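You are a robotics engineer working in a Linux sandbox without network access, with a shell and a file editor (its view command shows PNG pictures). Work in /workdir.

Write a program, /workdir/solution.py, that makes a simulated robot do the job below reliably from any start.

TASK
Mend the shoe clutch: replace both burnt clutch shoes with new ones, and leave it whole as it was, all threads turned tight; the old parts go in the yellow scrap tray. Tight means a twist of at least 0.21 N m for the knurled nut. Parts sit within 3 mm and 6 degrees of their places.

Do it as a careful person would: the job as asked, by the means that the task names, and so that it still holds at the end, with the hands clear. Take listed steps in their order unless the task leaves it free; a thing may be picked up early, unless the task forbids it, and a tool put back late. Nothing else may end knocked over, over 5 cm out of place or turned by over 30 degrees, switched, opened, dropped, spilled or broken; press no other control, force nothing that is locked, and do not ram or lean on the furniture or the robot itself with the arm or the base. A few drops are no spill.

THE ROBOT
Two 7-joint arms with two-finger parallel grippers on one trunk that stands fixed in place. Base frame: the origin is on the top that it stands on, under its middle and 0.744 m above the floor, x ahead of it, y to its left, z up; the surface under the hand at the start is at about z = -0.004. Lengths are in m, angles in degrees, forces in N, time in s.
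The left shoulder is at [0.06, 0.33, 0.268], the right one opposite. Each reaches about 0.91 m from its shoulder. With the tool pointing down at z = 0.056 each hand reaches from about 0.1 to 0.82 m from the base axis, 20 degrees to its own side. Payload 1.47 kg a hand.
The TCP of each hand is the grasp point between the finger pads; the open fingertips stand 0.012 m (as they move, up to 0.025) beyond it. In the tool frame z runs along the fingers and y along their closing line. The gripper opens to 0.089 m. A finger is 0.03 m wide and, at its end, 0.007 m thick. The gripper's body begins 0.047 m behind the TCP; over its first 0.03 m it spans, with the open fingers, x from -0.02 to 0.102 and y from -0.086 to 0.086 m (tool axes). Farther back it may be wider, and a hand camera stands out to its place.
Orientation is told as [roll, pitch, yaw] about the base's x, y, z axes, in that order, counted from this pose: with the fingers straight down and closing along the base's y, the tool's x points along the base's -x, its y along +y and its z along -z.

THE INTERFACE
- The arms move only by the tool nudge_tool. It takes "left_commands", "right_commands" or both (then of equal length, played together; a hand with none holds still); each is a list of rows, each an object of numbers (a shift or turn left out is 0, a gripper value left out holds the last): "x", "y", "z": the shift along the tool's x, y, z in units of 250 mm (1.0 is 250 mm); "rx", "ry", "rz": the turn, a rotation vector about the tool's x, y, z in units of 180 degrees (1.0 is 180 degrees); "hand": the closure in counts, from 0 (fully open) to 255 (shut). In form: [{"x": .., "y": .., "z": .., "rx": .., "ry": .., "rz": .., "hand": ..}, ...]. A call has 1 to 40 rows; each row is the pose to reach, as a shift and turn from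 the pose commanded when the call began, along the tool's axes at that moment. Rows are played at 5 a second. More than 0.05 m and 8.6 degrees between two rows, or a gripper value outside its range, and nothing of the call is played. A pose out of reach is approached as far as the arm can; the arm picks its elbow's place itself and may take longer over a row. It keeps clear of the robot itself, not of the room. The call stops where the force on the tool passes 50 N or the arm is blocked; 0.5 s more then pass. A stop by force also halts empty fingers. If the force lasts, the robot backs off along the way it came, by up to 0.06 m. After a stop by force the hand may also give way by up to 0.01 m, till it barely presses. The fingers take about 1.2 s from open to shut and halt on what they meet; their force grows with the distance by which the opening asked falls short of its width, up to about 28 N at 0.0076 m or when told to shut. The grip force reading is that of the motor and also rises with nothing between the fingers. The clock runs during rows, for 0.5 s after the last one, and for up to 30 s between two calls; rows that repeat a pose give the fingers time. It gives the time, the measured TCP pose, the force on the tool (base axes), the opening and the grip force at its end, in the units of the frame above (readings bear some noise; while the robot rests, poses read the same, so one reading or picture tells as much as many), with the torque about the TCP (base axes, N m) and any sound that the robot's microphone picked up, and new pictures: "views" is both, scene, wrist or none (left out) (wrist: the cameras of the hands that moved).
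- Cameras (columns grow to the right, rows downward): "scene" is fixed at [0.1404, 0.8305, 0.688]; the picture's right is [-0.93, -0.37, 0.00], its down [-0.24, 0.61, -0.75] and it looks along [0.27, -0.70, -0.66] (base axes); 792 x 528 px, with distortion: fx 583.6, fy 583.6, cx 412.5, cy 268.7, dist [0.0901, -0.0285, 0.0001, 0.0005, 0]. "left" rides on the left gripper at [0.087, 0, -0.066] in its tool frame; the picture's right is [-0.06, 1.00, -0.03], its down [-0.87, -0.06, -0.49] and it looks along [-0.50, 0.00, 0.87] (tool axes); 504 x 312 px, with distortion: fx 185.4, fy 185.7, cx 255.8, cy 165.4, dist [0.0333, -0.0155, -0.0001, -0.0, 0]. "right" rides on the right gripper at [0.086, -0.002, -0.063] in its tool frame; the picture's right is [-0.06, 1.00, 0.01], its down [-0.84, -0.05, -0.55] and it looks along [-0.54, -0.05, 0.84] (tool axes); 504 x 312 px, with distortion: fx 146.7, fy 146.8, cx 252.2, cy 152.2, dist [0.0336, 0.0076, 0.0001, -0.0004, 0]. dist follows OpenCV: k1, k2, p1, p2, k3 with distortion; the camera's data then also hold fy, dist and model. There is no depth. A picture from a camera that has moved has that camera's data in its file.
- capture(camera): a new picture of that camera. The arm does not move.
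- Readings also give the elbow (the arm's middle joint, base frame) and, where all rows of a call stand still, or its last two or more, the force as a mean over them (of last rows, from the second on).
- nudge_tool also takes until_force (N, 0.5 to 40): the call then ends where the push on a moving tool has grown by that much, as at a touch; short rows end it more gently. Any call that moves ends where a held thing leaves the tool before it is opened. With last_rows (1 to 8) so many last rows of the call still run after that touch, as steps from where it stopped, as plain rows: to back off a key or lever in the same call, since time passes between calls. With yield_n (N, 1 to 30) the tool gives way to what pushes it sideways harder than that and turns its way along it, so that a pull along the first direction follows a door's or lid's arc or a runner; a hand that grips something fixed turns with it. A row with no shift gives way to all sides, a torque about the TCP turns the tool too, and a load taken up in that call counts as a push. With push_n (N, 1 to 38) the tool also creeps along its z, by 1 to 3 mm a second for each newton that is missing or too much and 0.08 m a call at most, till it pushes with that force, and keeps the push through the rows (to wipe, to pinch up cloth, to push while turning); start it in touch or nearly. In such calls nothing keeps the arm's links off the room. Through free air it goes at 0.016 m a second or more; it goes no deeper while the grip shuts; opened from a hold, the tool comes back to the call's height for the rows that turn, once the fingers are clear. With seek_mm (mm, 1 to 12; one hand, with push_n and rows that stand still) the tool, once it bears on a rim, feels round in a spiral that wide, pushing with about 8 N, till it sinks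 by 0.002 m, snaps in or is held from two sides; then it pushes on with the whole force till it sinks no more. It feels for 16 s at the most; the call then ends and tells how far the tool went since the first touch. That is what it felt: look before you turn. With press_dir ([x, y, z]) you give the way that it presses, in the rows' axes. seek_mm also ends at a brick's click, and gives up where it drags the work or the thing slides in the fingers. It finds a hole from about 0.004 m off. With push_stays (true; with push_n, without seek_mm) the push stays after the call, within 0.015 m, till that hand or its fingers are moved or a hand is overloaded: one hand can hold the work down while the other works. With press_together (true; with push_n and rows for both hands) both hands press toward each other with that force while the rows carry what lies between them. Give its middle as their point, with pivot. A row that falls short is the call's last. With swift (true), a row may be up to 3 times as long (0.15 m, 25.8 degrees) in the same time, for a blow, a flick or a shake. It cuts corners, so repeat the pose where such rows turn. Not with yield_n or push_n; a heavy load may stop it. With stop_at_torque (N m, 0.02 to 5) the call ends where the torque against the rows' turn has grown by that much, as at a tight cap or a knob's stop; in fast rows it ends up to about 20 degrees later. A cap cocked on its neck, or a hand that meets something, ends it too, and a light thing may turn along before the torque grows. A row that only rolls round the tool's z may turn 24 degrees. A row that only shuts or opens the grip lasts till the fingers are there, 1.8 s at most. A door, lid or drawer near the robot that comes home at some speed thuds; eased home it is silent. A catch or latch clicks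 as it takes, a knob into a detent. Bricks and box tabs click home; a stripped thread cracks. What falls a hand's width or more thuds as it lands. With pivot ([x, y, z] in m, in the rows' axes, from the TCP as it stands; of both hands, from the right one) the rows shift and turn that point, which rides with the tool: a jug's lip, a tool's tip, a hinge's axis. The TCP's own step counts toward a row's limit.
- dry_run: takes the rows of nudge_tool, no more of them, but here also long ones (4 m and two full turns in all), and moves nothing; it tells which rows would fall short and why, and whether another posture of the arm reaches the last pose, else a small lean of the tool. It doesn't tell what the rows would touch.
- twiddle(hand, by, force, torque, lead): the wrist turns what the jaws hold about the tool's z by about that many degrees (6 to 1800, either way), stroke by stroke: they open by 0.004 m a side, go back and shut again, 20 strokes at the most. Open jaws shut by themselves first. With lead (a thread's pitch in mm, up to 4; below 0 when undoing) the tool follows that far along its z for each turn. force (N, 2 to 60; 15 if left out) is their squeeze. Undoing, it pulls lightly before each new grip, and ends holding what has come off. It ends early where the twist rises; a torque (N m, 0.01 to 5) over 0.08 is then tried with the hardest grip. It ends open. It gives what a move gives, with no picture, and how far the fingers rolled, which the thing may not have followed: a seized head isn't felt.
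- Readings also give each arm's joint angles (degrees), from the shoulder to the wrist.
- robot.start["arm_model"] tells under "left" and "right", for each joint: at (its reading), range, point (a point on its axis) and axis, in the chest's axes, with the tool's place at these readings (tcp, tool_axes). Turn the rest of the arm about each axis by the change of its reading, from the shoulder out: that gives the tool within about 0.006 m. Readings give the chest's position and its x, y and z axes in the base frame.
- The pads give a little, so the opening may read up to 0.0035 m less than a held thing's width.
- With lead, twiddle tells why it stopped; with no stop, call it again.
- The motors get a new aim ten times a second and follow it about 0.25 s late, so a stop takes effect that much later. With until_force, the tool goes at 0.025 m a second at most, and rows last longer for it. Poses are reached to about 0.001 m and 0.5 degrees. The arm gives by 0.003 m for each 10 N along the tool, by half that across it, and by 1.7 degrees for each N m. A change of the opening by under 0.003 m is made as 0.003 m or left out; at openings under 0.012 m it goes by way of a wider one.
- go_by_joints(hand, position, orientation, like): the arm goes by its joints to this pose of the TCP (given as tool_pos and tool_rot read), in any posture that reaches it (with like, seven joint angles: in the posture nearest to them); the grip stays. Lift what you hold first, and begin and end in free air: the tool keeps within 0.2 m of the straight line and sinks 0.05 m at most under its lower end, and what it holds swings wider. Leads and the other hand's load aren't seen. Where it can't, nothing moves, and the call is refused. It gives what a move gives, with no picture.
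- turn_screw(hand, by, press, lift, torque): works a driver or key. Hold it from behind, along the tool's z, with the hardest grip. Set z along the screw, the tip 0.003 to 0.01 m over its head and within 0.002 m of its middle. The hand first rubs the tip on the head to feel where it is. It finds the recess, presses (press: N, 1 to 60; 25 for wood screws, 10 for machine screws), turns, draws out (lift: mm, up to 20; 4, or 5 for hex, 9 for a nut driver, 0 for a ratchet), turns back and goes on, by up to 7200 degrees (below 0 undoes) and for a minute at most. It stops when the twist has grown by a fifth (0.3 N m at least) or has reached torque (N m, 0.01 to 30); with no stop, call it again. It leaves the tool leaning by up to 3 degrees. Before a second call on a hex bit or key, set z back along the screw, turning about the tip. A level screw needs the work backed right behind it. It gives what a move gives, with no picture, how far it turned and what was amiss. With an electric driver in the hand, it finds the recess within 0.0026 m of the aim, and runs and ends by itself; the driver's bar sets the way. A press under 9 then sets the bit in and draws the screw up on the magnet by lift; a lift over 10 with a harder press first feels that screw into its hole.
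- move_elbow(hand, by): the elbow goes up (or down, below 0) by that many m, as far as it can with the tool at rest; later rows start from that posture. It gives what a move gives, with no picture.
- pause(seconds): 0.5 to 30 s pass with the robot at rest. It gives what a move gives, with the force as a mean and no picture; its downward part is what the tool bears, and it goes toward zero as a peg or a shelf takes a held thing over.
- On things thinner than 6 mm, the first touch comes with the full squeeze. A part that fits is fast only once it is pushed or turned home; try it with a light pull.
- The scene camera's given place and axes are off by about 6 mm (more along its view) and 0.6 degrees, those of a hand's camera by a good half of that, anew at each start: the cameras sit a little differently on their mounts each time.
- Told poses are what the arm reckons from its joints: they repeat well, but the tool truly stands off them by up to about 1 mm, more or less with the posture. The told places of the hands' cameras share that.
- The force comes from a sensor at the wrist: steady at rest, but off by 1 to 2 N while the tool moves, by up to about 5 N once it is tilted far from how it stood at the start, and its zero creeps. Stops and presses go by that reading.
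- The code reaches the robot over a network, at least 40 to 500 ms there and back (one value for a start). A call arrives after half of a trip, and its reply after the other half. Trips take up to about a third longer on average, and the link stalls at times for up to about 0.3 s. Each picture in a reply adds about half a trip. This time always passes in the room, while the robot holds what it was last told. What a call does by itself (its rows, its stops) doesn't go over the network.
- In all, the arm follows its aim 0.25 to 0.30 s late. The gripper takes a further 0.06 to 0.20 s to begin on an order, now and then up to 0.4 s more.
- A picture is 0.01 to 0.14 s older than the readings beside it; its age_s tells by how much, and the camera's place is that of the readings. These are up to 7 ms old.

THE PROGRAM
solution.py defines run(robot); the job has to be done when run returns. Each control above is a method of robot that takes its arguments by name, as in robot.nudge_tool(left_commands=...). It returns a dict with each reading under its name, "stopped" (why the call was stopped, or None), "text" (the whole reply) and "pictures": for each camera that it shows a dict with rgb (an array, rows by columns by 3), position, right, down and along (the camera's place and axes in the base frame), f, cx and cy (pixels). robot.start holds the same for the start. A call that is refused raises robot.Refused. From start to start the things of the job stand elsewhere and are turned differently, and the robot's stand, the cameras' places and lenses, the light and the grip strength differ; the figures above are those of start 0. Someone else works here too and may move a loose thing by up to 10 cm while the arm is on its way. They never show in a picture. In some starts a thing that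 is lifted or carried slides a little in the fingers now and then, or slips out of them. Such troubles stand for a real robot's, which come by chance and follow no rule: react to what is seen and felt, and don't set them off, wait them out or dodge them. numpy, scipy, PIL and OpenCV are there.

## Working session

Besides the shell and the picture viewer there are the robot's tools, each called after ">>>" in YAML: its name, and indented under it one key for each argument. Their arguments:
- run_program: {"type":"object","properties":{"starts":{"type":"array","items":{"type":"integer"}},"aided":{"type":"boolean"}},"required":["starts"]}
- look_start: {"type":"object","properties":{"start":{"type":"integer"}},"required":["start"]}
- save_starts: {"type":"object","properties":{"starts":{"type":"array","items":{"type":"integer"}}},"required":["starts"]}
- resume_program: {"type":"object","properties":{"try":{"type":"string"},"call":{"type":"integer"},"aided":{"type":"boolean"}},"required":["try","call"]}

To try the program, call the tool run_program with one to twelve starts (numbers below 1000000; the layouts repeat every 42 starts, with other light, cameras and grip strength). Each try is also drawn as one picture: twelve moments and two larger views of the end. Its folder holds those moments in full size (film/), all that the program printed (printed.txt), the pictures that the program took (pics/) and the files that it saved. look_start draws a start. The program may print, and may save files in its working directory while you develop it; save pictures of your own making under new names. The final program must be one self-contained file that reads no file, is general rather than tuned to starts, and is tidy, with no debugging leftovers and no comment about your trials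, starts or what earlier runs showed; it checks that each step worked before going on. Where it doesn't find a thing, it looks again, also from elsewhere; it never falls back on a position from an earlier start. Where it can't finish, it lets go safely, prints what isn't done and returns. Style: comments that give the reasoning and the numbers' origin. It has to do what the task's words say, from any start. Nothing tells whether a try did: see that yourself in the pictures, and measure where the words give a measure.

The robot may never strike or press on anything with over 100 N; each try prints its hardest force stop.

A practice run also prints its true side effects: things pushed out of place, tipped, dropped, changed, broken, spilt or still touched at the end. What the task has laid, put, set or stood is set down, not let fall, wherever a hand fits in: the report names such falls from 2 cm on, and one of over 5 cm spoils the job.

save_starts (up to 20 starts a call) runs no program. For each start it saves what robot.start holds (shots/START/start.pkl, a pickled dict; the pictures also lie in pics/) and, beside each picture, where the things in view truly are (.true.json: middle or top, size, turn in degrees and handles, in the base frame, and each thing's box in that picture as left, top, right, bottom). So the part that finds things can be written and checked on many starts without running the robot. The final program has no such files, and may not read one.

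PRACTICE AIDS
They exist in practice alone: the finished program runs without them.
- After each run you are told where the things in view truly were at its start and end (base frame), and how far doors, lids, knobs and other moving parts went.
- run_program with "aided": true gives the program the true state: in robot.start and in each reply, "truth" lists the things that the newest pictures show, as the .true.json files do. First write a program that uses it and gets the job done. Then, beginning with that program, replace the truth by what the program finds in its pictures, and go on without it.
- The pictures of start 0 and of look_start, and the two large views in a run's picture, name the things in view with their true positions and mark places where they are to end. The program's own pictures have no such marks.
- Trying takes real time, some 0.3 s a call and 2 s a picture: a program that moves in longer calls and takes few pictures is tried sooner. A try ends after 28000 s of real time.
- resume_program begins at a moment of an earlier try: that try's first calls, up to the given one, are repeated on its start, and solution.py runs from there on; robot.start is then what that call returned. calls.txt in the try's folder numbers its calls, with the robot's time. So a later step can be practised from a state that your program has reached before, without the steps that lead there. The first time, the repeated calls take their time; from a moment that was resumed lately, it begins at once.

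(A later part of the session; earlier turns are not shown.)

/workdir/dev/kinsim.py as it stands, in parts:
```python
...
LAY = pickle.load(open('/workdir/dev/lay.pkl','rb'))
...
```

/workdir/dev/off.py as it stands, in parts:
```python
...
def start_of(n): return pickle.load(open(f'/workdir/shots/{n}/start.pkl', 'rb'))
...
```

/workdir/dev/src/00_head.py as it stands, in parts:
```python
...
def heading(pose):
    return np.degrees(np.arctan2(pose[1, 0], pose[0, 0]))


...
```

```bash
cd /workdir && cat dev/src/30_arm.py
```

```text
# --------------------------------------------------------------------------------- arms

# The arm's build, read off robot.start["arm_model"]: the joints turn about z, y, z, y, z, y, z
# in turn, and these vectors lead from the shoulder to the elbow, the wrist and the TCP.
UPPER_ARM, FOREARM, HAND = np.array([[52.5, 0, 293], [-77.5, 0, 342.5], [-76, 0, 246.8]])
# Within these angles the elbow stays up and the wrist unflipped, so that a straight move of
# the joints leads from any such posture to any other without folding the arm onto itself.
EASY_LOW, EASY_HIGH = np.array([[-175, -80, -80, 0, -100, -5, -175],
                                [175, 118, 80, 181, 100, 150, 175]])
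COLUMN = 74         # how far the robot's own guard keeps the hand from a shoulder's upright axis
MARGIN = 12         # free room wanted round everything on the way between two places
GIVE = 0.15         # mm that the arm yields to a newton across the tool

# Balls (x, y, z, radius) over the right arm's housings; the left arm is its mirror image.
SHOULDER_BALLS = np.array([[0, 75, 0, 58], [0, 70, 95, 58], [0, 0, 100, 58], [0, 0, 200, 66]])
FOREARM_BALLS = np.array([[0, 0, 0, 56], [0, -70, 0, 56], [-77, -65, 0, 56], [-77, 0, 0, 56],
                          [-77, 0, 70, 50], [-77, 0, 140, 50], [-77, -10, 205, 50],
                          [-77, -35, 275, 52]])
WRIST_BALLS = np.array([[0, 0, 0, 48], [0, -50, 0, 46], [-10, 0, -45, 50]])

# The camera mast between the arms: foot, neck, bracket and the pole that leans back.
MAST = Thing("mast", Shape([Solid(-15, 55, 52), Solid(55, 125, 38),
                            Solid(100, 135, 28, (55, 0), at=frame(x=-32)),
                            Solid(0, 800, 20, at=frame(x=-22, z=120, pitch=-12))]))


@functools.lru_cache(maxsize=None)
def hand_balls(gap):
    """Balls (x, y, z, radius) that cover the hand: the first ten the fingers, then the rest."""
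    tip, half = fingertips(gap), gap / 2
    finger = [(x, half + 3.5, tip - 4.5, 4.5) for x in (-11, 0, 11)]
    finger += [(x, half + 7, tip - 20, 8) for x in (-8, 8)]
    knuckle = [(0, half + 9, tip - 40, 15), (0, half + 24, tip - 62, 18),
               (0, half / 2 + 28, -70, 20), (0, 14, -108, 42)]
    mirrored = [(x, side * y, z, r) for x, y, z, r in finger + knuckle for side in (1, -1)]
    camera = [(90, 0, -70, 26), (60, 0, -105, 22), (-42, 0, -95, 24)]
    return np.array(mirrored + camera + [(0, 0, z, 48) for z in (-150, -190, -230, -270)])


class Arm:
    """One arm: its readings, its kinematics and its calls to the robot."""

    def __init__(self, robot, side):
        self.robot, self.side = robot, side
        model = robot.start["arm_model"][side]
        self.shoulder = (np.array(robot.start["chest position"]) + model["point"][0]) * 1000
        self.signs = np.where(np.arange(7) % 2, 1, np.sign(model["axis"][0][2]))
        self.low, self.high = np.clip(np.array(model["range"], float).T, EASY_LOW, EASY_HIGH)
        x, y, z = self.shoulder
        foot = [Solid(-15, z + 55, COLUMN), Solid(-15, 3, half=(88, 66), at=frame(x=-15))]
        self.column = Thing("column", Shape(foot), frame(x, y))
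        self.camera_error = np.eye(4)    # from the camera's told pose to its true one
        self.held = self.in_hand = None  # the thing in the jaws, and its pose in the tool frame
        self.held_width = 0
        self.read(robot.start)
        self.aside = self.joints         # the posture in which it waits for the other arm

    def read(self, reply):
        def value(name):
            return np.array(reply[f"{self.side}_{name}"], float)

        self.tool = frame(*value("tool_pos") * 1000, *value("tool_rot")[::-1]) @ DOWN
        self.joints, self.gap = value("joint angles"), round(float(value("finger_gap")) * 1000, 1)
        self.force, self.torque = value("wrist_force"), value("torque")
        self.stopped = reply.get("stopped")
        if self.held:
            self.held.pose = self.tool @ self.in_hand
            if self.gap < self.held_width - 12:  # the jaws are told to shut, so they close on air
                lost, self.held = self.held, None
                raise Slip(f"the {lost.name} slipped out of the fingers")
        return reply

    # Kinematics

    def postures(self, pose, last_joint):
        """Joint angles for a tool pose, one row for each angle of the last joint; NaN if none.

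        With that joint fixed the wrist's place is known. Its distance from the shoulder gives
        the elbow's angle, its direction joints 5 and 6, and what is left the shoulder's three.
        """
        last = last_joint * self.signs[6]
        wrist = pose[:3, :3] @ turn(2, -last - 180)
        reach = (pose[:3, 3] - self.shoulder) @ wrist - HAND  # shoulder to wrist, wrist's axes
        upper, fore = norm(UPPER_ARM), norm(FOREARM)
        found = []
        with np.errstate(invalid="ignore"):
            bend = np.arccos(((reach ** 2).sum(1) - upper ** 2 - fore ** 2) / (2 * upper * fore))
            q4 = np.degrees(bend + np.arcsin(UPPER_ARM[0] / upper) - np.arcsin(FOREARM[0] / fore))
            same = turn(1, -q4) @ UPPER_ARM + FOREARM  # the same reach in the forearm's axes
            swing = np.arccos(same[:, 2] / np.hypot(reach[:, 0], reach[:, 2]))
            for flip in (1, -1):
                q6 = np.degrees(flip * swing - np.arctan2(reach[:, 0], reach[:, 2]))
                x, y, _ = np.einsum("nij,nj->in", turn(1, q6), reach)
                q5 = np.degrees(np.arctan2(0, same[:, 0]) - np.arctan2(y, x))
                rest = wrist @ turn(1, -q6) @ turn(2, -q5) @ turn(1, -q4)
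                over = np.where(rest[:, 2, 0] > 0, -1, 1)  # the way that keeps joint 3 within 90
                shoulder = np.degrees([np.arctan2(over * rest[:, 1, 2], over * rest[:, 0, 2]),
                                       over * np.arccos(rest[:, 2, 2]),
                                       np.arctan2(over * rest[:, 2, 1], -over * rest[:, 2, 0])])
                found.append(np.stack([*shoulder, q4, wrap(q5), wrap(q6), last], 1))
        return np.where(np.abs(found[0][:, 4:5]) < np.abs(found[1][:, 4:5]), *found) * self.signs

    def strain(self, joints):
        """How awkward postures are: elbow swung aside or joints near their ends (inf beyond)."""
        room = np.nan_to_num(np.minimum(joints - self.low, self.high - joints))
        tight = np.clip(np.array([20, 15, 20, 12, 22, 15, 20]) - room, 0, None).sum(-1)
        stretched = np.clip(50 - joints[..., 3], 0, None)  # the elbow is straight at 23 degrees
        cost = 0.5 * np.abs(joints[..., 2]) + 0.3 * np.abs(joints[..., 4]) + 4 * (tight + stretched)
        return np.where((room.min(-1) > 4) & (stretched < 15), cost, np.inf)

    def skeleton(self, joints):
        """The tool's poses, and the balls over the arm from the shoulder to the wrist."""
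        q = np.moveaxis(np.asarray(joints) * self.signs, -1, 0)
        shoulder_axes = turn(2, q[0]) @ turn(1, q[1])
        upper_axes = shoulder_axes @ turn(2, q[2])
        fore_axes = upper_axes @ turn(1, q[3])
        wrist_axes = fore_axes @ turn(2, q[4]) @ turn(1, q[5])
        elbow = self.shoulder + upper_axes @ UPPER_ARM
        wrist = elbow + fore_axes @ FOREARM
        tool = np.zeros(wrist.shape[:-1] + (4, 4))
        tool[..., :3, :3], tool[..., 3, 3] = wrist_axes @ turn(2, q[6] + 180), 1
        tool[..., :3, 3] = wrist + wrist_axes @ HAND
        parts = ((self.shoulder, shoulder_axes, SHOULDER_BALLS), (elbow, fore_axes, FOREARM_BALLS),
                 (wrist, wrist_axes, WRIST_BALLS))
        centres = [joint[..., None, :] + balls[:, :3] * [1, self.signs[0], 1] @ axes.swapaxes(-1, -2)
                   for joint, axes, balls in parts]
        return tool, np.concatenate(centres, -2), np.concatenate([part[2][:, 3] for part in parts])

    def hand(self):
        return Thing("hand", hand_shape(self.gap), self.tool)

    def limbs(self, joints, with_hand=True):
        """The arm in a posture, for the other arm to avoid or for pictures to leave out."""
        tool, centres, radii = self.skeleton(joints)
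        hand = hand_balls(OPEN)[:None if with_hand else 0]
        balls = np.c_[np.vstack([centres, apply(tool, hand[:, :3])]), np.r_[radii, hand[:, 3] + 10]]
        return Thing("arm", Balls(balls))

    # Calls

    def play(self, rows, **options):
        """Play rows, each a shift and turn from the present pose and an opening or None."""
        commands = []
        for six, gap in rows:
            scaled = np.asarray(six, float) / [250, 250, 250, 180, 180, 180]
            commands.append(dict(zip(("x", "y", "z", "rx", "ry", "rz"), scaled.tolist())))
            if gap is not None:
                commands[-1]["hand"] = int(np.clip(round(255 * (1 - gap / OPEN)), 0, 255))
        self.read(self.robot.nudge_tool(**{f"{self.side}_commands": commands}, **options))

    def jaws(self, gap):
        """Open or shut the jaws; the further rows give them time and the force as a mean."""
        self.play([(np.zeros(6), gap)] * 3)

    def glide(self, target, gap=None):
        """Go straight to a pose through free air, easing in and out so as to end at rest."""
        six = difference(self.tool, target)
        count = int(np.clip(np.ceil(max(norm(six[:3]) / 20, norm(six[3:]) / 5)), 1, 38))
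        shares = (1 - np.cos(np.linspace(0, np.pi, count + 1)[1:])) / 2
        self.play([(share * six, gap) for share in [*shares, 1]])

    def feel(self, target, force, slow=0.0):
        """Go straight toward a pose; tells whether a push of that force ended it early.

        A stop takes 0.25 s, so the last (slow) mm are crept at 7.5 mm/s: a touch there
        overshoots by 2 mm, or 6 N.
        """
        six = difference(self.tool, target)
        length = max(norm(six[:3]), norm(six[3:]), 0.1)
        left = np.r_[np.arange(0, slow, 1.5), np.arange(slow, length, max(5, length / 25))]
        self.play([(six * (1 - way / length), None) for way in left[left < length][::-1]],
                  until_force=force)
        return bool(self.stopped)

    def swing(self, joints):
        """Go to a posture by the joints; tells whether the robot took the call."""
        tool = self.skeleton(joints)[0]
        angles = Rotation.from_matrix((tool @ DOWN)[:3, :3]).as_euler("xyz", degrees=True)
        try:
            self.read(self.robot.go_by_joints(hand=self.side, position=(tool[:3, 3] / 1000).tolist(),
                                              orientation=angles.tolist(), like=joints.tolist()))
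        except self.robot.Refused:
            return False
        if self.stopped:
            raise Trouble(f"the {self.side} arm was stopped on its way: {self.stopped}")
        return True

    def give_way(self, free_force):
        """Step aside as far as the arm is bent by a level push; tells the step."""
        step = np.r_[GIVE * (self.force - free_force)[:2], 0]
        if norm(step) > 0.2:
            self.glide(frame(*step) @ self.tool)
        return step


Choice = namedtuple("Choice", "cost index posture")


class Room:
    """The free space for one arm, with its jaws at some opening and maybe a load in them.

    The fingers and the load may touch the things named as near; all else keeps off everything.
    """

    def __init__(self, arm, things, level, gap, load=None, near=()):
        self.arm, self.things, self.level, self.near = arm, things, level, near
        self.balls = hand_balls(round(gap))
        self.touching = np.arange(len(self.balls)) < 10
        if load:
            shape, in_hand = load
            points = apply(in_hand, shape.edges[::len(shape.edges) // 40 + 1, :3])
            self.balls = np.vstack([self.balls, np.c_[points, np.ones(len(points))]])
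            self.touching = np.r_[self.touching, np.ones(len(points), bool)]

    def around_hand(self, tools):
        """Room round the hand at each pose: to the things, and to the robot's own body."""
        centres, radii = apply(tools, self.balls[:, :3]), self.balls[:, 3]
        over = centres[..., 2] - radii - self.level
        room = (over[:, ~self.touching] if self.near else over).min(1)
        for thing in self.things:
            which = ~self.touching if thing in self.near else slice(None)
            room = np.minimum(room, (thing.distance(centres[:, which]) - radii[which]).min(1))
        own = np.minimum(self.arm.column.distance(centres), MAST.distance(centres)) - radii
        return room, own.min(1)

    def around_arm(self, joints):
        """The same for the links behind the hand, in each posture."""
        _, centres, radii = self.arm.skeleton(joints)
        room = (centres[..., 2] - radii).min(1) - self.level - 120  # well over all small things
        for thing in self.things:
            if thing.shape not in SMALL:
                room = np.minimum(room, (thing.distance(centres) - radii).min(1))
        wrist = slice(-len(WRIST_BALLS) - 2, None)
        own = [(MAST.distance(centres) - radii).min(1),
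               (self.arm.column.distance(centres[:, wrist]) - radii[wrist] + 12).min(1)]
        return room, np.min(own, axis=0)

    def choose(self, options, start=None):
        """The best of the options, with the posture at its first pose, or None.

        An option is (cost, poses): the hand is to pass through these poses with its last joint
        at one angle. Tight room, awkward postures and the way from the start add to its cost.
        """
        def crowding(room, own):
            cost = 3 * np.clip(20 - room, 0, None) + 4 * np.clip(12 - own, 0, None)
            return np.where((room > 1) & (own > 1), cost, np.inf)

        if not options:
            return None
        stack = np.array([pose for _, poses in options for pose in poses])
        bounds = np.cumsum([0] + [len(poses) for _, poses in options])[:-1]
        costs = np.maximum.reduceat(crowding(*self.around_hand(stack)), bounds)
        costs += [cost for cost, _ in options]
        best, last_joint = Choice(np.inf, None, None), np.arange(-170, 171, 2.0)
        for index in np.argsort(costs, kind="stable"):
            if costs[index] >= best.cost:
                break
            joints = np.stack([self.arm.postures(pose, last_joint) for pose in options[index][1]], 1)
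            total = costs[index] + self.arm.strain(joints).max(1)
            if start is not None:
                total += 0.1 * np.abs(np.nan_to_num(joints[:, 0]) - start).max(1)
            order = [i for i in np.argsort(total)[:24] if total[i] < best.cost]
            if order:
                tight = crowding(*self.around_arm(joints[order].reshape(-1, 7)))
                total = total[order] + tight.reshape(len(order), -1).max(1)
                if total.min() < best.cost:
                    best = Choice(total.min(), index, joints[order[total.argmin()], 0])
        return best if np.isfinite(best.cost) else None

    def spare(self, joints):
        """Room beyond what a free move needs, to things and to the robot, in each posture."""
        hand, arm = self.around_hand(self.arm.skeleton(joints)[0]), self.around_arm(joints)
        return np.minimum(hand, arm).T - [MARGIN, 8]

    def _passable(self, a, b, allowed):
        joints = np.linspace(a, b, int(np.abs(b - a).max() / 2) + 3)
        path = self.arm.skeleton(joints)[0][:, :3, 3]
        # go_by_joints refuses ways that stray by 200 mm or sink by 50 mm.
        strays = norm(path - np.linspace(path[0], path[-1], len(path)), axis=1).max() > 160
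        sinks = min(path[0, 2], path[-1, 2]) - path[:, 2].min() > 35
        return not strays and not sinks and (self.spare(joints) > allowed).all()

    def route(self, goal, seed=0):
        """Postures that lead to the goal by free straight moves of the joints, or None.

        The stations to choose from lie over both ends and scattered between them. The
        shortest chain is checked leg by leg, and blocked legs are struck out.
        """
        start = self.arm.joints
        allowed = np.minimum(self.spare(np.array([start, goal])).min(0) - 1, 0)
        if not seed and self._passable(start, goal, allowed):
            return [goal]
        over = [self.arm.postures(raised(self.arm.skeleton(end)[0], height), end[6:])[0]
                for height in (40, 90, 160, 240) for end in (start, goal)]
        stations = np.array([s for s in (start, goal, *over) if np.isfinite(s).all()])
        chance = np.random.default_rng(seed)
        a, b = stations[chance.integers(len(stations), size=(2, 400))]
        scatter = chance.normal(size=(400, 7)) * chance.uniform(0, 25, (400, 1))
        extra = np.vstack([stations[2:], a + chance.random((400, 1)) * (b - a) + scatter])
        upright = self.arm.skeleton(extra)[0][:, 2, 2] < -0.8  # a load hangs, at 37 degrees at most
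        usable = upright & np.isfinite(self.arm.strain(extra)) & (self.spare(extra) > allowed).all(1)
        stations = np.vstack([start, goal, extra[usable][:150]])
        legs = np.abs(stations[:, None] - stations)
        legs = legs.max(2) + 0.3 * legs.mean(2) + 45  # a call costs as long as 45 degrees of way
        legs[:, 2:] += 0.3 * self.arm.strain(stations[2:])
        legs[0, 1] = legs[1, 0] = 0
        free = set()
        for _ in range(400):
            before = dijkstra(legs, indices=0, return_predecessors=True)[1]
            if before[1] < 0:
                break
            chain = [1]
            while chain[0]:
                chain.insert(0, before[chain[0]])
            for i, j in zip(chain, chain[1:]):
                if (i, j) not in free and not self._passable(stations[i], stations[j], allowed):
                    legs[i, j] = legs[j, i] = 0
                    break
                free.add((i, j))
            else:
                return list(stations[chain[1:]])
        return None
```

```bash
cd /workdir && cat dev/src/40_bench.py
```

```text
# -------------------------------------------------------------------------------- bench

# The clutch is bolted square to the bench. The wall runs 535 mm behind it, on the leaflet's
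# side, and the bench's nearest edge 338 mm before it.
WALL = Shape([Solid(-800, 2000, half=(3000, 500), at=frame(y=500 + 500))])
BENCH_AROUND = 320
HIGH = 340   # at this height a hand clears the leaflet (265 mm), the tallest thing about
SURE = 0.45  # the evidence from which a thing counts as seen; chance gives up to about 0.3


class Bench:
    """What is known of the workplace: finds the things, and takes the arms between them."""

    def __init__(self, robot):
        self.robot = robot
        self.arms = [Arm(robot, side) for side in ("left", "right")]
        self.level = -5.0  # the robot stands on plates on the bench; measured in the survey
        self.things, self.shots, self.spares = [], [], []
        self.base = self.drum = self.nut = self.tray = None

    def add(self, name, shape, pose=np.eye(4)):
        self.things.append(Thing(name, shape, pose))
        return self.things[-1]

    def besides(self, *these):
        return [thing for thing in self.things if thing not in these]

    def at_clutch(self, pose):
        return apart(pose, self.base.pose) < 60

    def stack(self):
        return [thing for thing in self.things if thing.shape in SMALL and self.at_clutch(thing.pose)]

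    # Moving

    def other(self, arm):
        return self.arms[arm is self.arms[0]]

    def room(self, arm, gap=OPEN, load=None, near=(), other_at=None):
        """The free space for an arm while the other one waits aside, or stands as given."""
        other = self.other(arm)
        limbs = other.limbs(other.aside if other_at is None else other_at)
        return Room(arm, self.besides(arm.held) + [other.column, limbs], self.level, gap, load, near)

    def travel(self, arm, posture):
        """Take an arm to a posture, after the other arm has made room."""
        other = self.other(arm)
        if np.abs(other.joints - other.aside).max() > 2:
            self._drive(other, other.aside)
            other.aside = other.joints
        self._drive(arm, posture)

    def _drive(self, arm, posture):
        load = arm.held and (arm.held.shape, arm.in_hand)
        room = self.room(arm, arm.gap, load, other_at=self.other(arm).joints)
        for seed in range(5):
            legs = room.route(posture, seed)
            while legs and arm.swing(legs[0]):
                astray = np.abs(arm.joints - legs.pop(0)).max() > 8
                if not legs:
                    return
                if astray:  # the rest of the way was checked from another posture
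                    break
        raise Trouble(f"the {arm.side} arm finds no free way")

    def choose_asides(self):
        """Give each arm a waiting posture on its outer side, out of the other one's way."""
        for arm in self.arms:
            other = self.other(arm)
            work = np.array([thing.pose[:3, 3] + [0, 0, z] for z in (250, 350, 450)
                             for thing in (self.base, *self.spares)])
            work = np.vstack([work, (2 * work + other.shoulder + [0, 0, 200]) / 3])
            room, choices = self.room(arm), [(np.inf, arm.aside)]
            for angle in np.sign(arm.shoulder[1]) * np.arange(-15, 151, 15):
                x, y, _ = arm.shoulder + polar(360, angle)
                choice = room.choose([(0, [frame(x, y, 400, angle + 180) @ DOWN])], arm.joints)
                if not choice and len(choices) > 1:  # the arm could not swing past here
                    break
                if choice:
                    air = arm.limbs(choice.posture).distance(work)
                    choices.append((choice.cost + np.exp(5 - air / 60).sum(), choice.posture))
            arm.aside = min(choices, key=lambda pair: pair[0])[1]

    # Looking

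    def shot(self, reply, camera):
        parts = [MAST]
        for arm in self.arms:
            parts += [arm.column, arm.hand(), arm.limbs(arm.joints, arm.side != camera)]
        arm = next((arm for arm in self.arms if arm.side == camera), None)
        return Shot(reply["pictures"][camera], parts, arm)

    def look(self, arm):
        return self.shot(arm.read(self.robot.capture(camera=arm.side)), arm.side)

    def look_at(self, pose, height, arms=None, unlike=None):
        """A picture from over a place, if an arm gets there; from another side than a given one."""
        options = []
        for yaw, (back, lean) in itertools.product(range(0, 360, 20), ((-50, 15), (20, 0), (110, 0))):
            same = 0 if unlike is None else 180 - abs(wrap(yaw - heading(unlike.hand.pose @ DOWN)))
            tool = frame(*pose[:2, 3], self.level + height, yaw) @ frame(-back, pitch=lean) @ DOWN
            options.append((0.5 * same + 0.4 * max(back, 0), [tool]))
        choices = [(self.room(arm, arm.gap).choose(options, arm.joints), arm)
                   for arm in arms or self.arms]
        choices = [(choice, arm) for choice, arm in choices if choice]
        if not choices:
            return None
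        choice, arm = min(choices, key=lambda pair: pair[0].cost)
        self.travel(arm, choice.posture)
        return self.look(arm)

    def track(self, shots, thing, reach=130):
        """Find a lying thing where it was, or within reach of there; tells whether it showed."""
        shape, others = thing.shape, self.besides(thing)
        score, pose = rank(shots, shape, [thing.pose], others)[0]
        if score < SURE + 0.15:
            guesses = search(shots, shape, thing.pose[:3, 3], reach, 1.5, 5)
            guesses = [guess for guess in guesses if not self.is_taken(guess, thing)]
            score, pose = rank(shots, shape, [pose, *guesses], others)[0]
        if score > SURE:  # of the turns that look alike, take the one nearest to the last known
            turned = heading(pose) - heading(thing.pose)
            thing.pose = frame(*pose[:2, 3], thing.pose[2, 3],
                               heading(thing.pose) + wrap(turned, shape.period))
        return score > SURE

    def is_taken(self, pose, but=None):
        """Whether a thing is already known to lie at a place."""
        return any(norm(thing.pose[:3, 3] - pose[:3, 3]) < 20 for thing in self.besides(but))

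    def take_stock(self, shot, but=None):
        """Check the loose things under the hand, since someone may have moved one of them."""
        moved = False
        for thing in self.besides(but, shot.arm.held, *self.stack()):
            if thing.shape in SMALL and apart(thing.pose, shot.arm.tool) < 230:
                before = thing.pose
                moved |= self.track([shot], thing) and apart(before, thing.pose) > 6
        return moved

    def find_again(self, thing):
        """Look for a lost thing from above, from several sides and ever more widely."""
        shot = None
        for height, reach in ((200, 150), (200, 150), (300, 300), (380, 450)):
            shot = self.look_at(thing.pose, height, unlike=shot) or shot
            if shot and self.track([shot], thing, reach):
                self.take_stock(shot, thing)
                return
        raise Trouble(f"the {thing.name} is not to be seen")

    # The first survey

    def survey(self):
        """Find everything, from so high up that nothing on the bench is in the way."""
        self.shots = [self.shot(self.robot.start, arm.side) for arm in self.arms]
        for arm in self.arms:
            arm.glide(raised(arm.tool, max(HIGH - arm.tool[2, 3], 15)))
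            arm.aside = arm.joints
            self.shots.append(self.look(arm))
            self.calibrate_on_fingers(arm)
        self.find_clutch()
        self.find_leaflet()
        self.choose_asides()
        fixed = self.things
        for radius, phase in ((200, 0), (280, 36), (120, 18)):
            ring = [frame(*polar(radius, angle + phase)) for angle in range(0, 360, 72)]
            shots = [self.look_at(step @ self.base.pose, HIGH) for step in ring]
            self.shots += [shot for shot in shots if shot]
            self.things = list(fixed)
            for arm in self.arms:
                self.calibrate_on_fingers(arm)
            self.measure_clutch()
            missing = self.find_tray_and_spares()
            if not missing:
                break
        else:
            raise Trouble(f"not to be seen: {', '.join(missing)}")
        self.add("clutter", self.find_clutter())
        self.choose_asides()

    @staticmethod
    def _seen_with_error(shot, pose, error):
        """Where a pose would seem to be in a picture if its camera had another error."""
        return shot.camera @ inv(shot.told @ change(error)) @ pose

    def _finger_views(self, arm, part):
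        return [View(shot, shot.hand.shape, lambda values, shot=shot: self._seen_with_error(
            shot, shot.hand.pose, values[part]), []) for shot in self.shots if shot.arm is arm]

    def calibrate_on_fingers(self, arm):
        """A hand's camera sits some 3.5 mm and 0.35 degrees off; the fingers in view tell how."""
        views, shifts = self._finger_views(arm, slice(6)), np.arange(-12, 13, 2)
        first = scan(views[-5:], shifts, shifts, shifts[::2], [0], [0], [0])
        arm.camera_error = change(fit(views, CAMERA_SPREAD, first=first))

    def find_clutch(self):
        """Find the drum. The fixed camera is aimed at the work, but is too rough for more."""
        scenes = [self.shot(self.robot.start, "scene"),
                  self.shot(self.robot.capture(camera="scene"), "scene")]
        middle = np.array([0, 0, self.level + DRUM_SEAT])
        for roll in (90, 90, 90, 0):
            shots = scenes + self.shots
            guesses = [guess for shot in shots for guess in search([shot], DRUM, middle, 1200, 4, 2)]
            found = [[rank([shot], DRUM, [guess], [], spread=LEVEL, widths=(7, 4, 2))[0]
                      for shot in shots] for guess in guesses]
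            best = max(found, key=lambda fits: sum(max(score - 0.3, 0) for score, _ in fits))
            best.sort(key=lambda pair: -pair[0])
            if best[1][0] > SURE:  # in two pictures, so it is no picture of a drum
                x, y, _ = best[0][1][:3, 3]
                pose = frame(x, y, self.level, heading(best[0][1]))
                self.base = self.add("base", BASE, pose)
                self.drum = self.add("drum", DRUM, raised(pose, DRUM_SEAT))
                self.nut = self.add("nut", NUT, raised(pose, NUT_SEAT))
                return
            for arm in self.arms:  # turn the hands where they are, to look to other sides
                toward = -np.sign(self.robot.start[f"{arm.side}_joint angles"][6]) * arm.signs[6]
                arm.glide(arm.tool @ frame(yaw=toward * roll))
                arm.aside = arm.joints
                self.shots.append(self.look(arm))
        raise Trouble("the clutch is not to be seen")

    def measure_clutch(self):
        """Fit the drum's place and both cameras' errors together, to all pictures so far."""
        drum, views, first = self.drum.pose, [], [np.zeros(6)]
        for arm, part in zip(self.arms, (slice(6, 12), slice(12, 18))):
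            first.append(difference(np.eye(4), arm.camera_error))
            views += self._finger_views(arm, part)
            views += [View(shot, DRUM, lambda values, shot=shot, part=part: self._seen_with_error(
                shot, drum @ change(values[:6]), values[part]), self.besides(self.drum))
                for shot in self.shots if shot.arm is arm]
        values = fit(views, LEVEL + 2 * CAMERA_SPREAD, (5, 4, 2.5, 1.5), np.concatenate(first))
        drum = drum @ change(values[:6])
        self.arms[0].camera_error, self.arms[1].camera_error = change(values[6:12]), change(values[12:])
        self.level = drum[2, 3] - DRUM_SEAT
        self.drum.pose = frame(*drum[:3, 3], heading(drum))
        self.nut.pose = raised(self.drum.pose, NUT_SEAT - DRUM_SEAT)

        def base(yaw):
            return frame(*drum[:2, 3], self.level, yaw[0])

        score = sum(shot.agreement(BASE.edges[BASE.edges[:, 2] > 5], [base([yaw]) for yaw in range(90)])
                    for shot in self.shots)
        self.base.pose = base([score.argmax()])

    def find_tray_and_spares(self):
        """Find the tray and the two new shoes; tells what is missing."""
        middle, missing = self.base.pose[:3, 3], []
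        trays = rank(self.shots, TRAY, search(self.shots, TRAY, middle, 500, 3, 4), self.things)
        trays = [pose for score, pose in trays if score > SURE and self.is_yellow(pose)]
        if trays:
            self.tray = self.add("tray", TRAY, trays[0])
        else:
            missing.append("the yellow tray")
        self.spares = []
        guesses = search(self.shots, NEW_SHOE, middle, 500, 2.2, 12)
        for score, pose in rank(self.shots, NEW_SHOE, guesses, self.things, widths=(2.5, 1.5)):
            if score > SURE and len(self.spares) < 2 and not self.is_taken(pose):
                self.spares.append(self.add("new shoe", NEW_SHOE, pose))
        return missing + ["a new shoe"] * (2 - len(self.spares))

    def find_leaflet(self):
        """Find the leaflet, which faces the clutch from some side, and with it the wall."""
        face = LEAFLET.edges[:len(LEAFLET.edges) // 2:2]
        guesses = np.array([self.base.pose @ frame(yaw=yaw) @ frame(x, y)
                            for yaw in range(0, 360, 4) for x in range(-240, 241, 20)
                            for y in range(160, 361, 14)])
        shot = None
        for _ in range(3):
            shot = self.look_at(self.base.pose, HIGH, unlike=shot)
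            self.shots += [shot] if shot else []
            self.measure_clutch()
            score = sum(shot.agreement(face, guesses, blur=2.5) for shot in self.shots)
            best = guesses[np.argsort(-score)[:8]]
            score, pose = rank(self.shots, LEAFLET, best, self.things, widths=(9, 6, 4, 2))[0]
            if score > SURE:
                behind = heading(pose) - wrap(heading(pose) - heading(self.base.pose), 90)
                self.add("leaflet", LEAFLET, pose)
                self.add("wall", WALL, frame(*self.base.pose[:3, 3], behind))
                return
        raise Trouble("the leaflet is not to be seen, so there is no telling where there is room")

    def is_yellow(self, pose):
        floor = apply(pose, np.vstack([rectangle(x, x, TRAY_FLOOR) for x in (10, 20, 30)]))
        colours = [shot.colour(floor, self.things) for shot in self.shots]
        return any(c is not None and min(c[:2]) - c[2] > 0.5 for c in colours)

    def find_clutter(self):
        """Balls over the painted parts of the neighbouring job, whatever their form.

        A point of space is taken as filled if it looks far more colourful than the bench in
        nearly every picture.
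        """
        steps = np.arange(-600, 601, 20)
        points = np.array(list(itertools.product(steps, steps, range(10, 170, 20))), float)
        points = points + self.base.pose[:3, 3]
        points = points[np.min([thing.distance(points) for thing in self.things], axis=0) > 45]
        bare = apply(self.base.pose, arc(180, 0, step=10)[:, :3])
        votes, views = np.zeros(len(points)), np.zeros(len(points))
        for shot in self.shots:
            wood = shot.colour(bare, self.things)
            if wood is not None:
                tint = np.log(shot.image + 4) - wood
                gaudy = cv2.dilate(np.float32(np.ptp(tint, axis=2) > 0.5), np.ones((5, 5)))
                seen = shot.sees(points, self.things)
                columns, rows = shot.project(points[seen]).round().astype(int).T
                votes[seen] += gaudy[rows, columns]
                views += seen
        points = points[(votes >= 3) & (votes >= 0.8 * views)]
        return Balls(np.c_[points, np.full(len(points), 17)])
```

```bash
cd /workdir && for f in dev/collect.py dev/rec.py dev/off.py dev/kinsim.py dev/ed.py dev/build.sh dev/t.py; do echo "=== $f"; cat $f; done
```

```text
=== dev/collect.py
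def run(robot):
    b = Bench(robot)
    try: b.survey()
    except Trouble as e: print('TROUBLE', e); return
    print([(t.name, np.round(t.pose[:3, 3], 1).tolist(), round(heading(t.pose), 1)) for t in b.things if t.name not in ('nut','wall','clutter')], len(b.things[-1].shape.radii))
    for a in b.arms: b.choose_aside(a)
    for a in b.arms:
        s = b.look_at(b.base.pose, 150, [a]); s and b.look_at(b.base.pose, 150, [a], s)
    for t in b.spares: b.look_at(t.pose, 120)
=== dev/rec.py


# ---- practice only: record every call for replay ----
import pickle as _pickle, time as _time, traceback as _tb
class _Rec:
    def __init__(s, robot):
        s._r = robot; s.start = robot.start; s.Refused = robot.Refused; s.truth = {}; s.now = 0
        s.log = [('start', {}, s._slim(robot.start))]
    def _slim(s, r):
        r = dict(r); s.now = r.get('time_s', s.now)
        r['pictures'] = {k: {a: b for a, b in p.items() if a != 'rgb'} for k, p in (r.get('pictures') or {}).items()}
        if r.get('truth'): s.truth = r['truth']
        return r
    def __getattr__(s, name):
        f = getattr(s._r, name)
        def call(**kw):
            try: r = f(**kw)
            except s.Refused as e:
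                s.log.append((name, kw, str(e))); print('REFUSED', len(s.log) - 1, name, e); raise
            s.log.append((name, kw, s._slim(r)))
            odd = [l for l in r['text'].split('\n') if not l.startswith(('left_', 'right_', 'chest', 'time_s', 'taken', 'pictures')) and 'joints allow' not in l and 'by as much as was asked' not in l]
            if odd and name != 'dry_run': print('  [%d] t=%s %s: %s' % (len(s.log) - 1, s.now, name, ' | '.join(odd)[:260]))
            return r
        return call
_run = run
def run(robot):
    global REC
    REC = _Rec(robot); t = _time.process_time()
    try: _run(REC)
    except Exception: print(_tb.format_exc())
    finally:
        _pickle.dump(REC.log, open('log.pkl', 'wb')); print('cpu %.0f s' % (_time.process_time() - t))
=== dev/off.py
"""offline helpers: load the source parts, logs and pictures"""
import glob, json, pickle, os, sys, cv2, numpy as np
np.set_printoptions(precision=2, suppress=True, linewidth=170)
for _p in sorted(glob.glob('/workdir/dev/src/*.py')): exec(compile(open(_p).read(), _p, 'exec'))
def T(t): return frame(t['centre'][0]*1000, t['centre'][1]*1000, t['foot_top_z'][0]*1000, t['yaw'])
class Fake:
    class Refused(Exception): pass
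    def __init__(s, start): s.start = start
def start_of(n): return pickle.load(open(f'/workdir/shots/{n}/start.pkl', 'rb'))
def truth_of(n):
    out = {}
    for f in glob.glob(f'/workdir/shots/{n}/pics/*.true.json'):
        j = json.load(open(f)); j = j if isinstance(j, list) else j.get('things', j)
        for t in j:
            if 'centre' in t: out[(t['name'], round(t['centre'][0], 2), round(t['centre'][1], 2))] = t
    return list(out.values())
def load_run(d):
    """log with the pictures put back"""
    L = pickle.load(open(f'{d}/log.pkl', 'rb'))
    files = {c: sorted(glob.glob(f'{d}/pics/*_{c}.png'), key=lambda f: int(os.path.basename(f).split('_')[0])) for c in ('left', 'right', 'scene')}
    for name, kw, r in L:
        if isinstance(r, dict):
            for c, p in r['pictures'].items():
                f = files[c].pop(0); p['rgb'] = cv2.imread(f)[..., ::-1].copy(); p['file'] = f
    return L
def draw(shot, items, scale=2, box=None, hide=True):
    im = cv2.resize(np.ascontiguousarray(np.asarray(shot.data['rgb'])[..., ::-1]), None, fx=scale, fy=scale, interpolation=cv2.INTER_CUBIC)
    for shape, pose, col, *o in items:
        e = shot.edges(shape, pose, o[0] if o else [])[0] if hide else shape.edges
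        for u, v in shot.project(apply(pose, e[:, :3])):
            if abs(u) < 3000 and abs(v) < 3000: cv2.circle(im, (int(((u+.5)*scale-.5)*16), int(((v+.5)*scale-.5)*16)), 12, col, -1, cv2.LINE_AA, 4)
    if box is not None:
        x0, y0, x1, y1 = [int(b*scale) for b in box]
        im = cv2.warpAffine(im, np.float32([[1, 0, -x0], [0, 1, -y0]]), (x1-x0, y1-y0))
    return im
def sheet(ims, cols, out='/workdir/dev/s1.png', labels=None):
    h = max(i.shape[0] for i in ims); w = max(i.shape[1] for i in ims); rows = -(-len(ims)//cols)
    S = np.zeros((rows*h, cols*w, 3), np.uint8)
    for k, i in enumerate(ims):
        S[k//cols*h:k//cols*h+i.shape[0], k % cols*w:k % cols*w+i.shape[1]] = i
        if labels: cv2.putText(S, str(labels[k]), (k % cols*w+3, k//cols*h+14), 0, 0.5, (0, 255, 255), 1)
    cv2.imwrite(out, S)
def ray(shot, u, v):
    d = shot.data; K = np.array([[d['f'], 0, d['cx']], [0, d.get('fy', d['f']), d['cy']], [0, 0, 1.]])
    x, y = cv2.undistortPoints(np.array([[[u, v]]], float), K, np.array(d.get('dist', np.zeros(5)), float))[0, 0]
    return shot.camera[:3, 3], unit(shot.camera[:3, :3] @ [x, y, 1])
def ground(shot, u, v, z):
    o, r = ray(shot, u, v); return o + r*(z-o[2])/r[2]
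def run_shots(d):
    """arms, [(call index, camera name, Shot)], truths of a recorded run"""
    L = load_run(d); F = Fake(L[0][2]); arms = {s: Arm(F, s) for s in ('left', 'right')}
    out, tr = [], {}
    for i, (n, kw, r) in enumerate(L):
        if not isinstance(r, dict): continue
        for a in arms.values():
            if a.side+'_tool_pos' in r: a.read(r)
        for c, p in r['pictures'].items():
            parts = [Thing('mast', MAST, np.eye(4))] + [x for a in arms.values() for x in (a.column(60), a.limbs(a.side != c), a.hand())]
            out.append((i, c, Shot(p, parts, arms.get(c))))
        for t in r.get('truth') or []:
            if 'centre' in t: tr[(t['name'], round(t['centre'][0], 2), round(t['centre'][1], 2))] = t
    return arms, out, list(tr.values())
=== dev/kinsim.py
"""a robot without physics or pictures, for checking the planning"""
from off import *
LAY = pickle.load(open('/workdir/dev/lay.pkl','rb'))
class Kin:
    class Refused(Exception): pass
    def __init__(s, n):
        s.start = start_of(n); s.r = {k: v for k, v in s.start.items() if k != 'pictures'}; s.calls = 0; s.deg = 0
        s.arms = {k: Arm(s, k) for k in ('left', 'right')}
    def put(s, side, q):
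        tool = s.arms[side].skeleton(q)[0]
        s.r[side+'_joint angles'] = q; s.r[side+'_tool_pos'] = tool[:3, 3]/1000
        s.r[side+'_tool_rot'] = Rotation.from_matrix((tool@DOWN)[:3, :3]).as_euler('xyz', degrees=True)
        s.arms[side].read(s.r); return dict(s.r)
    def go_by_joints(s, hand, position, orientation, like):
        s.calls += 1; s.deg += np.abs(np.array(like)-s.r[hand+'_joint angles']).max(); return s.put(hand, np.array(like))
    def nudge_tool(s, **kw):
        side = 'left' if 'left_commands' in kw else 'right'; c = kw[side+'_commands'][-1]; a = s.arms[side]
        if 'hand' in c: s.r[side+'_finger_gap'] = .0889*(1-c['hand']/255)
        six = np.array([c[k] for k in ('x','y','z','rx','ry','rz')])*[250,250,250,180,180,180]
        q = a.postures(a.tool@change(six), np.arange(-175,175,.5)); want = a.joints.copy(); want[6] += six[5]*a.signs[6]
        return s.put(side, q[np.nan_to_num(norm(q-want,axis=1),nan=1e9).argmin()])
def setup(n):
    k = Kin(n); b = Bench(k); base, rel = LAY[n]; b.level = base[2,3]
    for a in b.arms: a.glide(raised(a.tool, max(HIGH - a.tool[2, 3], 15))); a.aside = a.joints
    b.base = b.add('base', BASE, base); b.drum = b.add('drum', DRUM, raised(base, DRUM_SEAT)); b.nut = b.add('nut', NUT, raised(base, NUT_SEAT))
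    def rest():
        for nm, p, size in rel.values():
            if nm == 'leaflet': b.add(nm, LEAFLET, base@p)
            elif 'tray' in nm: b.tray = b.add('tray', TRAY, base@p)
            elif 'shoe' in nm: b.spares.append(b.add('new shoe', NEW_SHOE, base@p))
            else: b.add(nm, Shape([Solid(0, size[2]*1000+10, 10, half=(size[0]*500, size[1]*500))]), base@p)
        if n % 42 == 23: b.add('leaflet', LEAFLET, frame(390,102,b.level,-109))
    return k, b, rest
=== dev/ed.py
def sub(path, old, new):
    path = '/workdir/dev/src/' + path if not path.startswith(('/', '.')) else path
    s = open(path).read()
    assert s.count(old) == 1, (path, s.count(old), old)
    open(path, 'w').write(s.replace(old, new))
def between(path, a, b, new):
    path = '/workdir/dev/src/' + path if not path.startswith(('/', '.')) else path
    s = open(path).read()
    i = s.index(a); j = s.index(b, i) if b else len(s)
    open(path, 'w').write(s[:i] + new + s[j:])
=== dev/build.sh
#!/bin/bash
# usage: dev/build.sh [extra files...]   (no extras: the final program)
cd /workdir
python3 - "$@" <<'P'
import sys, glob
parts = sorted(glob.glob('dev/src/*.py')) + sys.argv[1:]
text = '\n\n\n'.join(open(p).read().strip('\n') for p in parts) + '\n'
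open('solution.py', 'w').write(text)
compile(text, 'solution.py', 'exec')
print(len(text.split('\n')), 'lines')
P
=== dev/t.py
from kinsim import *
import time
Bench.look = lambda s, arm: type('S',(),dict(hand=arm.hand(), arm=arm))
for n in list(range(42))+[42,48,56,68,80]:
    t=time.time(); k,b,rest = setup(n); o=''
    wall = Thing('w', WALL, b.base.pose); wd=[]
    put=k.put
    def put2(side,q):
        for qq in np.linspace(k.arms[side].joints,q,10):
            L=k.arms[side].limbs(qq).shape; wd.append((wall.distance(L.centres)-L.radii).min())
        return put(side,q)
    k.put=put2
    try:
        s=b.look_at(b.base.pose,340); o+= s.arm.side[0] if s else '-'; b.things.append(wall); b.choose_asides()
        for a in range(0,360,72):
            s=b.look_at(frame(*polar(200,a))@b.base.pose,340); o+= s.arm.side[0] if s else '-'
        c=k.calls; rest()
        b.choose_asides()
        for a in b.arms: b.travel(a,a.aside); o+=' %s'%np.round(a.tool[:2,3])
    except Trouble as e: o+=str(e)
    print(n,o,c,k.calls,'deg %.0f wall %.0f  %.1fs'%(k.deg,min(wd),time.time()-t))
```

View /workdir/start0/pics/000_scene.png

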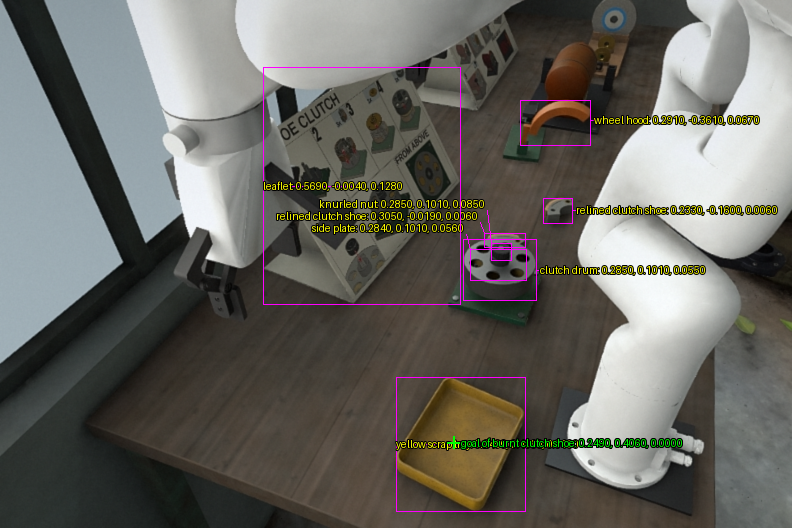

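```bash
cd /workdir/dev && cat > t2.py <<'E'
from kinsim import *
for n in list(range(42)):
    base, rel = LAY[n]
    s = start_of(n)
    o = '%2d clutch (%4.0f,%4.0f) yaw %4.0f dL %3.0f dR %3.0f' % (n, *base[:2,3], heading(base), norm(base[:2,3]-[60,330]), norm(base[:2,3]-[60,-330]))
    for nm,p,size in rel.values():
        P = base@p
        if 'shoe' in nm or 'tray' in nm or nm=='leaflet': o += ' | %s (%4.0f,%4.0f)' % (nm.split()[-1][:4], *P[:2,3])
    print(o)
E
python3 t2.py
```

```text
 0 clutch ( 285, 101) yaw  -90 dL 321 dR 486 | shoe ( 305, -19) | shoe ( 233,-160) | leaf ( 569,  -4) | tray ( 249, 406)
 1 clutch ( 280, 164) yaw -146 dL 276 dR 541 | shoe ( 188,  63) | shoe ( 165,  -1) | leaf ( 466, -33) | tray ( 506, 355)
 2 clutch ( 255, 207) yaw  -92 dL 231 dR 571 | shoe ( 292, -46) | shoe ( 131, 201) | leaf ( 511, 171) | tray ( 253, 517)
 3 clutch ( 201, 172) yaw -143 dL 212 dR 521 | shoe ( 254, 289) | shoe ( 121, 105) | leaf ( 422, -15) | tray ( 441, 373)
 4 clutch ( 201, 257) yaw  -78 dL 159 dR 604 | shoe (  99,  84) | shoe ( 335, 254) | leaf ( 499, 317) | tray ( 131, 536)
 5 clutch ( 293, 115) yaw  -99 dL 317 dR 502 | shoe ( 119, -71) | shoe ( 212, -71) | leaf ( 540, 121) | tray ( 308, 399)
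 6 clutch ( 253, 219) yaw  -86 dL 223 dR 582 | shoe ( 382, 118) | shoe ( 270,  25) | leaf ( 559, 135) | tray ( 199, 511)
 7 clutch ( 301, 122) yaw -101 dL 318 dR 512 | shoe ( 294, -47) | shoe ( 168,   1) | leaf ( 496,  76) | tray ( 354, 428)
 8 clutch ( 258, 199) yaw -135 dL 237 dR 565 | shoe ( 193, 113) | shoe ( 167, 235) | leaf ( 333, -18) | tray ( 441, 405)
 9 clutch ( 256, 144) yaw  -80 dL 270 dR 513 | shoe ( 369,-139) | shoe (  43, 126) | leaf ( 503, 295) | tray ( 221, 436)
10 clutch ( 265, 316) yaw  -94 dL 205 dR 678 | shoe ( 289, -49) | shoe ( 181,  71) | leaf ( 453, 257) | tray ( 276, 636)
11 clutch ( 299, 149) yaw -100 dL 300 dR 535 | shoe ( 227, -42) | shoe ( 149,-156) | tray ( 354, 435) | leaf ( 525, 148)
12 clutch ( 218, 221) yaw  -81 dL 192 dR 573 | shoe (  82, 142) | shoe ( 253,   8) | leaf ( 526, 300) | tray ( 178, 497)
13 clutch ( 221,  -2) yaw -104 dL 369 dR 365 | shoe ( 329,  83) | shoe ( 184,-288) | leaf ( 477,-153) | tray ( 270, 275)
14 clutch ( 268, 199) yaw  -92 dL 246 dR 568 | shoe ( 321, -12) | shoe ( 429, 205) | leaf ( 567, 114) | tray ( 263, 480)
15 clutch ( 266, 162) yaw  -89 dL 266 dR 533 | shoe ( 128,  29) | shoe ( 223,  -5) | tray ( 249, 450) | leaf ( 552, 293)
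16 clutch ( 268, 184) yaw  -96 dL 254 dR 554 | shoe ( 222, -71) | shoe ( 262,-141) | leaf ( 529, 238) | tray ( 296, 454)
17 clutch ( 224, 270) yaw  -79 dL 175 dR 622 | shoe ( 306, 129) | shoe (  75, 182) | leaf ( 470, 367) | tray ( 152, 539)
18 clutch ( 259, 199) yaw  -80 dL 238 dR 565 | shoe ( 314,  21) | shoe ( 151,-108) | leaf ( 549, 228) | tray ( 178, 478)
19 clutch ( 294, 172) yaw -102 dL 282 dR 554 | shoe ( 105, 131) | shoe ( 320,   0) | tray ( 343, 454) | leaf ( 590, 221)
20 clutch ( 283, 144) yaw -145 dL 290 dR 524 | shoe ( 157,  89) | shoe ( 212, -16) | leaf ( 549,  -7) | tray ( 506, 324)
21 clutch ( 262, 115) yaw  -93 dL 295 dR 489 | shoe ( 174, -87) | shoe ( 258, -94) | leaf ( 544,  30) | tray ( 256, 433)
22 clutch ( 325, 209) yaw -103 dL 291 dR 601 | shoe ( 271, 120) | shoe ( 312, -63) | leaf ( 523,  32) | tray ( 371, 476)
23 clutch ( 201, 264) yaw -125 dL 156 dR 611 | shoe ( 160, 430) | shoe ( -21, 118) | tray ( 352, 516) | leaf ( 390, 102)
24 clutch ( 269, 125) yaw  -95 dL 293 dR 501 | shoe ( 243,  12) | shoe ( 168, 204) | leaf ( 510, 205) | tray ( 287, 443)
25 clutch ( 306, 116) yaw -102 dL 326 dR 509 | shoe ( 221, 163) | shoe ( 359, -41) | tray ( 336, 427) | leaf ( 568, -28)
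26 clutch ( 233, 154) yaw  -81 dL 247 dR 514 | shoe ( 336,  56) | shoe ( 136,  79) | leaf ( 489,  97) | tray ( 196, 429)
27 clutch ( 216, 299) yaw  -82 dL 159 dR 648 | shoe ( 148,  90) | shoe ( 319, 164) | leaf ( 503, 361) | tray ( 139, 584)
28 clutch ( 281, 209) yaw -140 dL 252 dR 583 | shoe (  33, 123) | shoe ( 137, 205) | leaf ( 338,  -0) | tray ( 490, 437)
29 clutch ( 326, 212) yaw -102 dL 291 dR 604 | shoe ( 197, 127) | shoe ( 307, -26) | leaf ( 601,  37) | tray ( 355, 519)
30 clutch ( 249, 145) yaw -136 dL 264 dR 511 | shoe ( 156,  70) | shoe ( -94,  68) | leaf ( 449, -45) | tray ( 472, 357)
31 clutch ( 216, 253) yaw  -78 dL 174 dR 604 | shoe ( 287,  60) | shoe ( 187,   2) | leaf ( 433, 293) | tray ( 150, 531)
32 clutch ( 266, 144) yaw  -80 dL 278 dR 517 | shoe ( 164,  53) | leaf ( 549, 110) | tray ( 196, 419)
33 clutch ( 195, 275) yaw  -80 dL 146 dR 620 | shoe ( 207,  39) | shoe ( 237, 160) | leaf ( 460, 336) | tray ( 118, 580)
34 clutch ( 272, 176) yaw  -87 dL 262 dR 549 | shoe ( 247,  50) | shoe ( 138, 158) | leaf ( 515, 167) | tray ( 222, 478)
35 clutch ( 234, 281) yaw  -89 dL 181 dR 635 | shoe ( 273, 417) | shoe ( 237, 148) | leaf ( 485, 402) | tray ( 201, 585)
36 clutch ( 230, 153) yaw  -89 dL 245 dR 512 | shoe ( 240,-109) | shoe ( 165,  14) | leaf ( 511, 184) | tray ( 195, 458)
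37 clutch ( 226, 286) yaw  -79 dL 172 dR 638 | shoe ( 253, 104) | shoe ( 131,   7) | leaf ( 496, 256) | tray ( 184, 572)
38 clutch ( 242, 120) yaw  -95 dL 278 dR 485 | shoe ( 297, -47) | shoe ( 202, -98) | leaf ( 519,   5) | tray ( 242, 415) | leaf ( 483,-755)
39 clutch ( 274, 155) yaw -139 dL 276 dR 530 | shoe ( 138, 221) | shoe ( 157,  81) | leaf ( 425, -59) | tray ( 485, 354)
40 clutch ( 257, 185) yaw  -84 dL 245 dR 551 | shoe ( 245, -13) | shoe ( 315,  70) | leaf ( 545, 140) | tray ( 242, 483)
41 clutch ( 256, 193) yaw  -85 dL 239 dR 559 | shoe ( 313, -27) | shoe ( 172, -48) | leaf ( 478, 322) | tray ( 201, 475)
```

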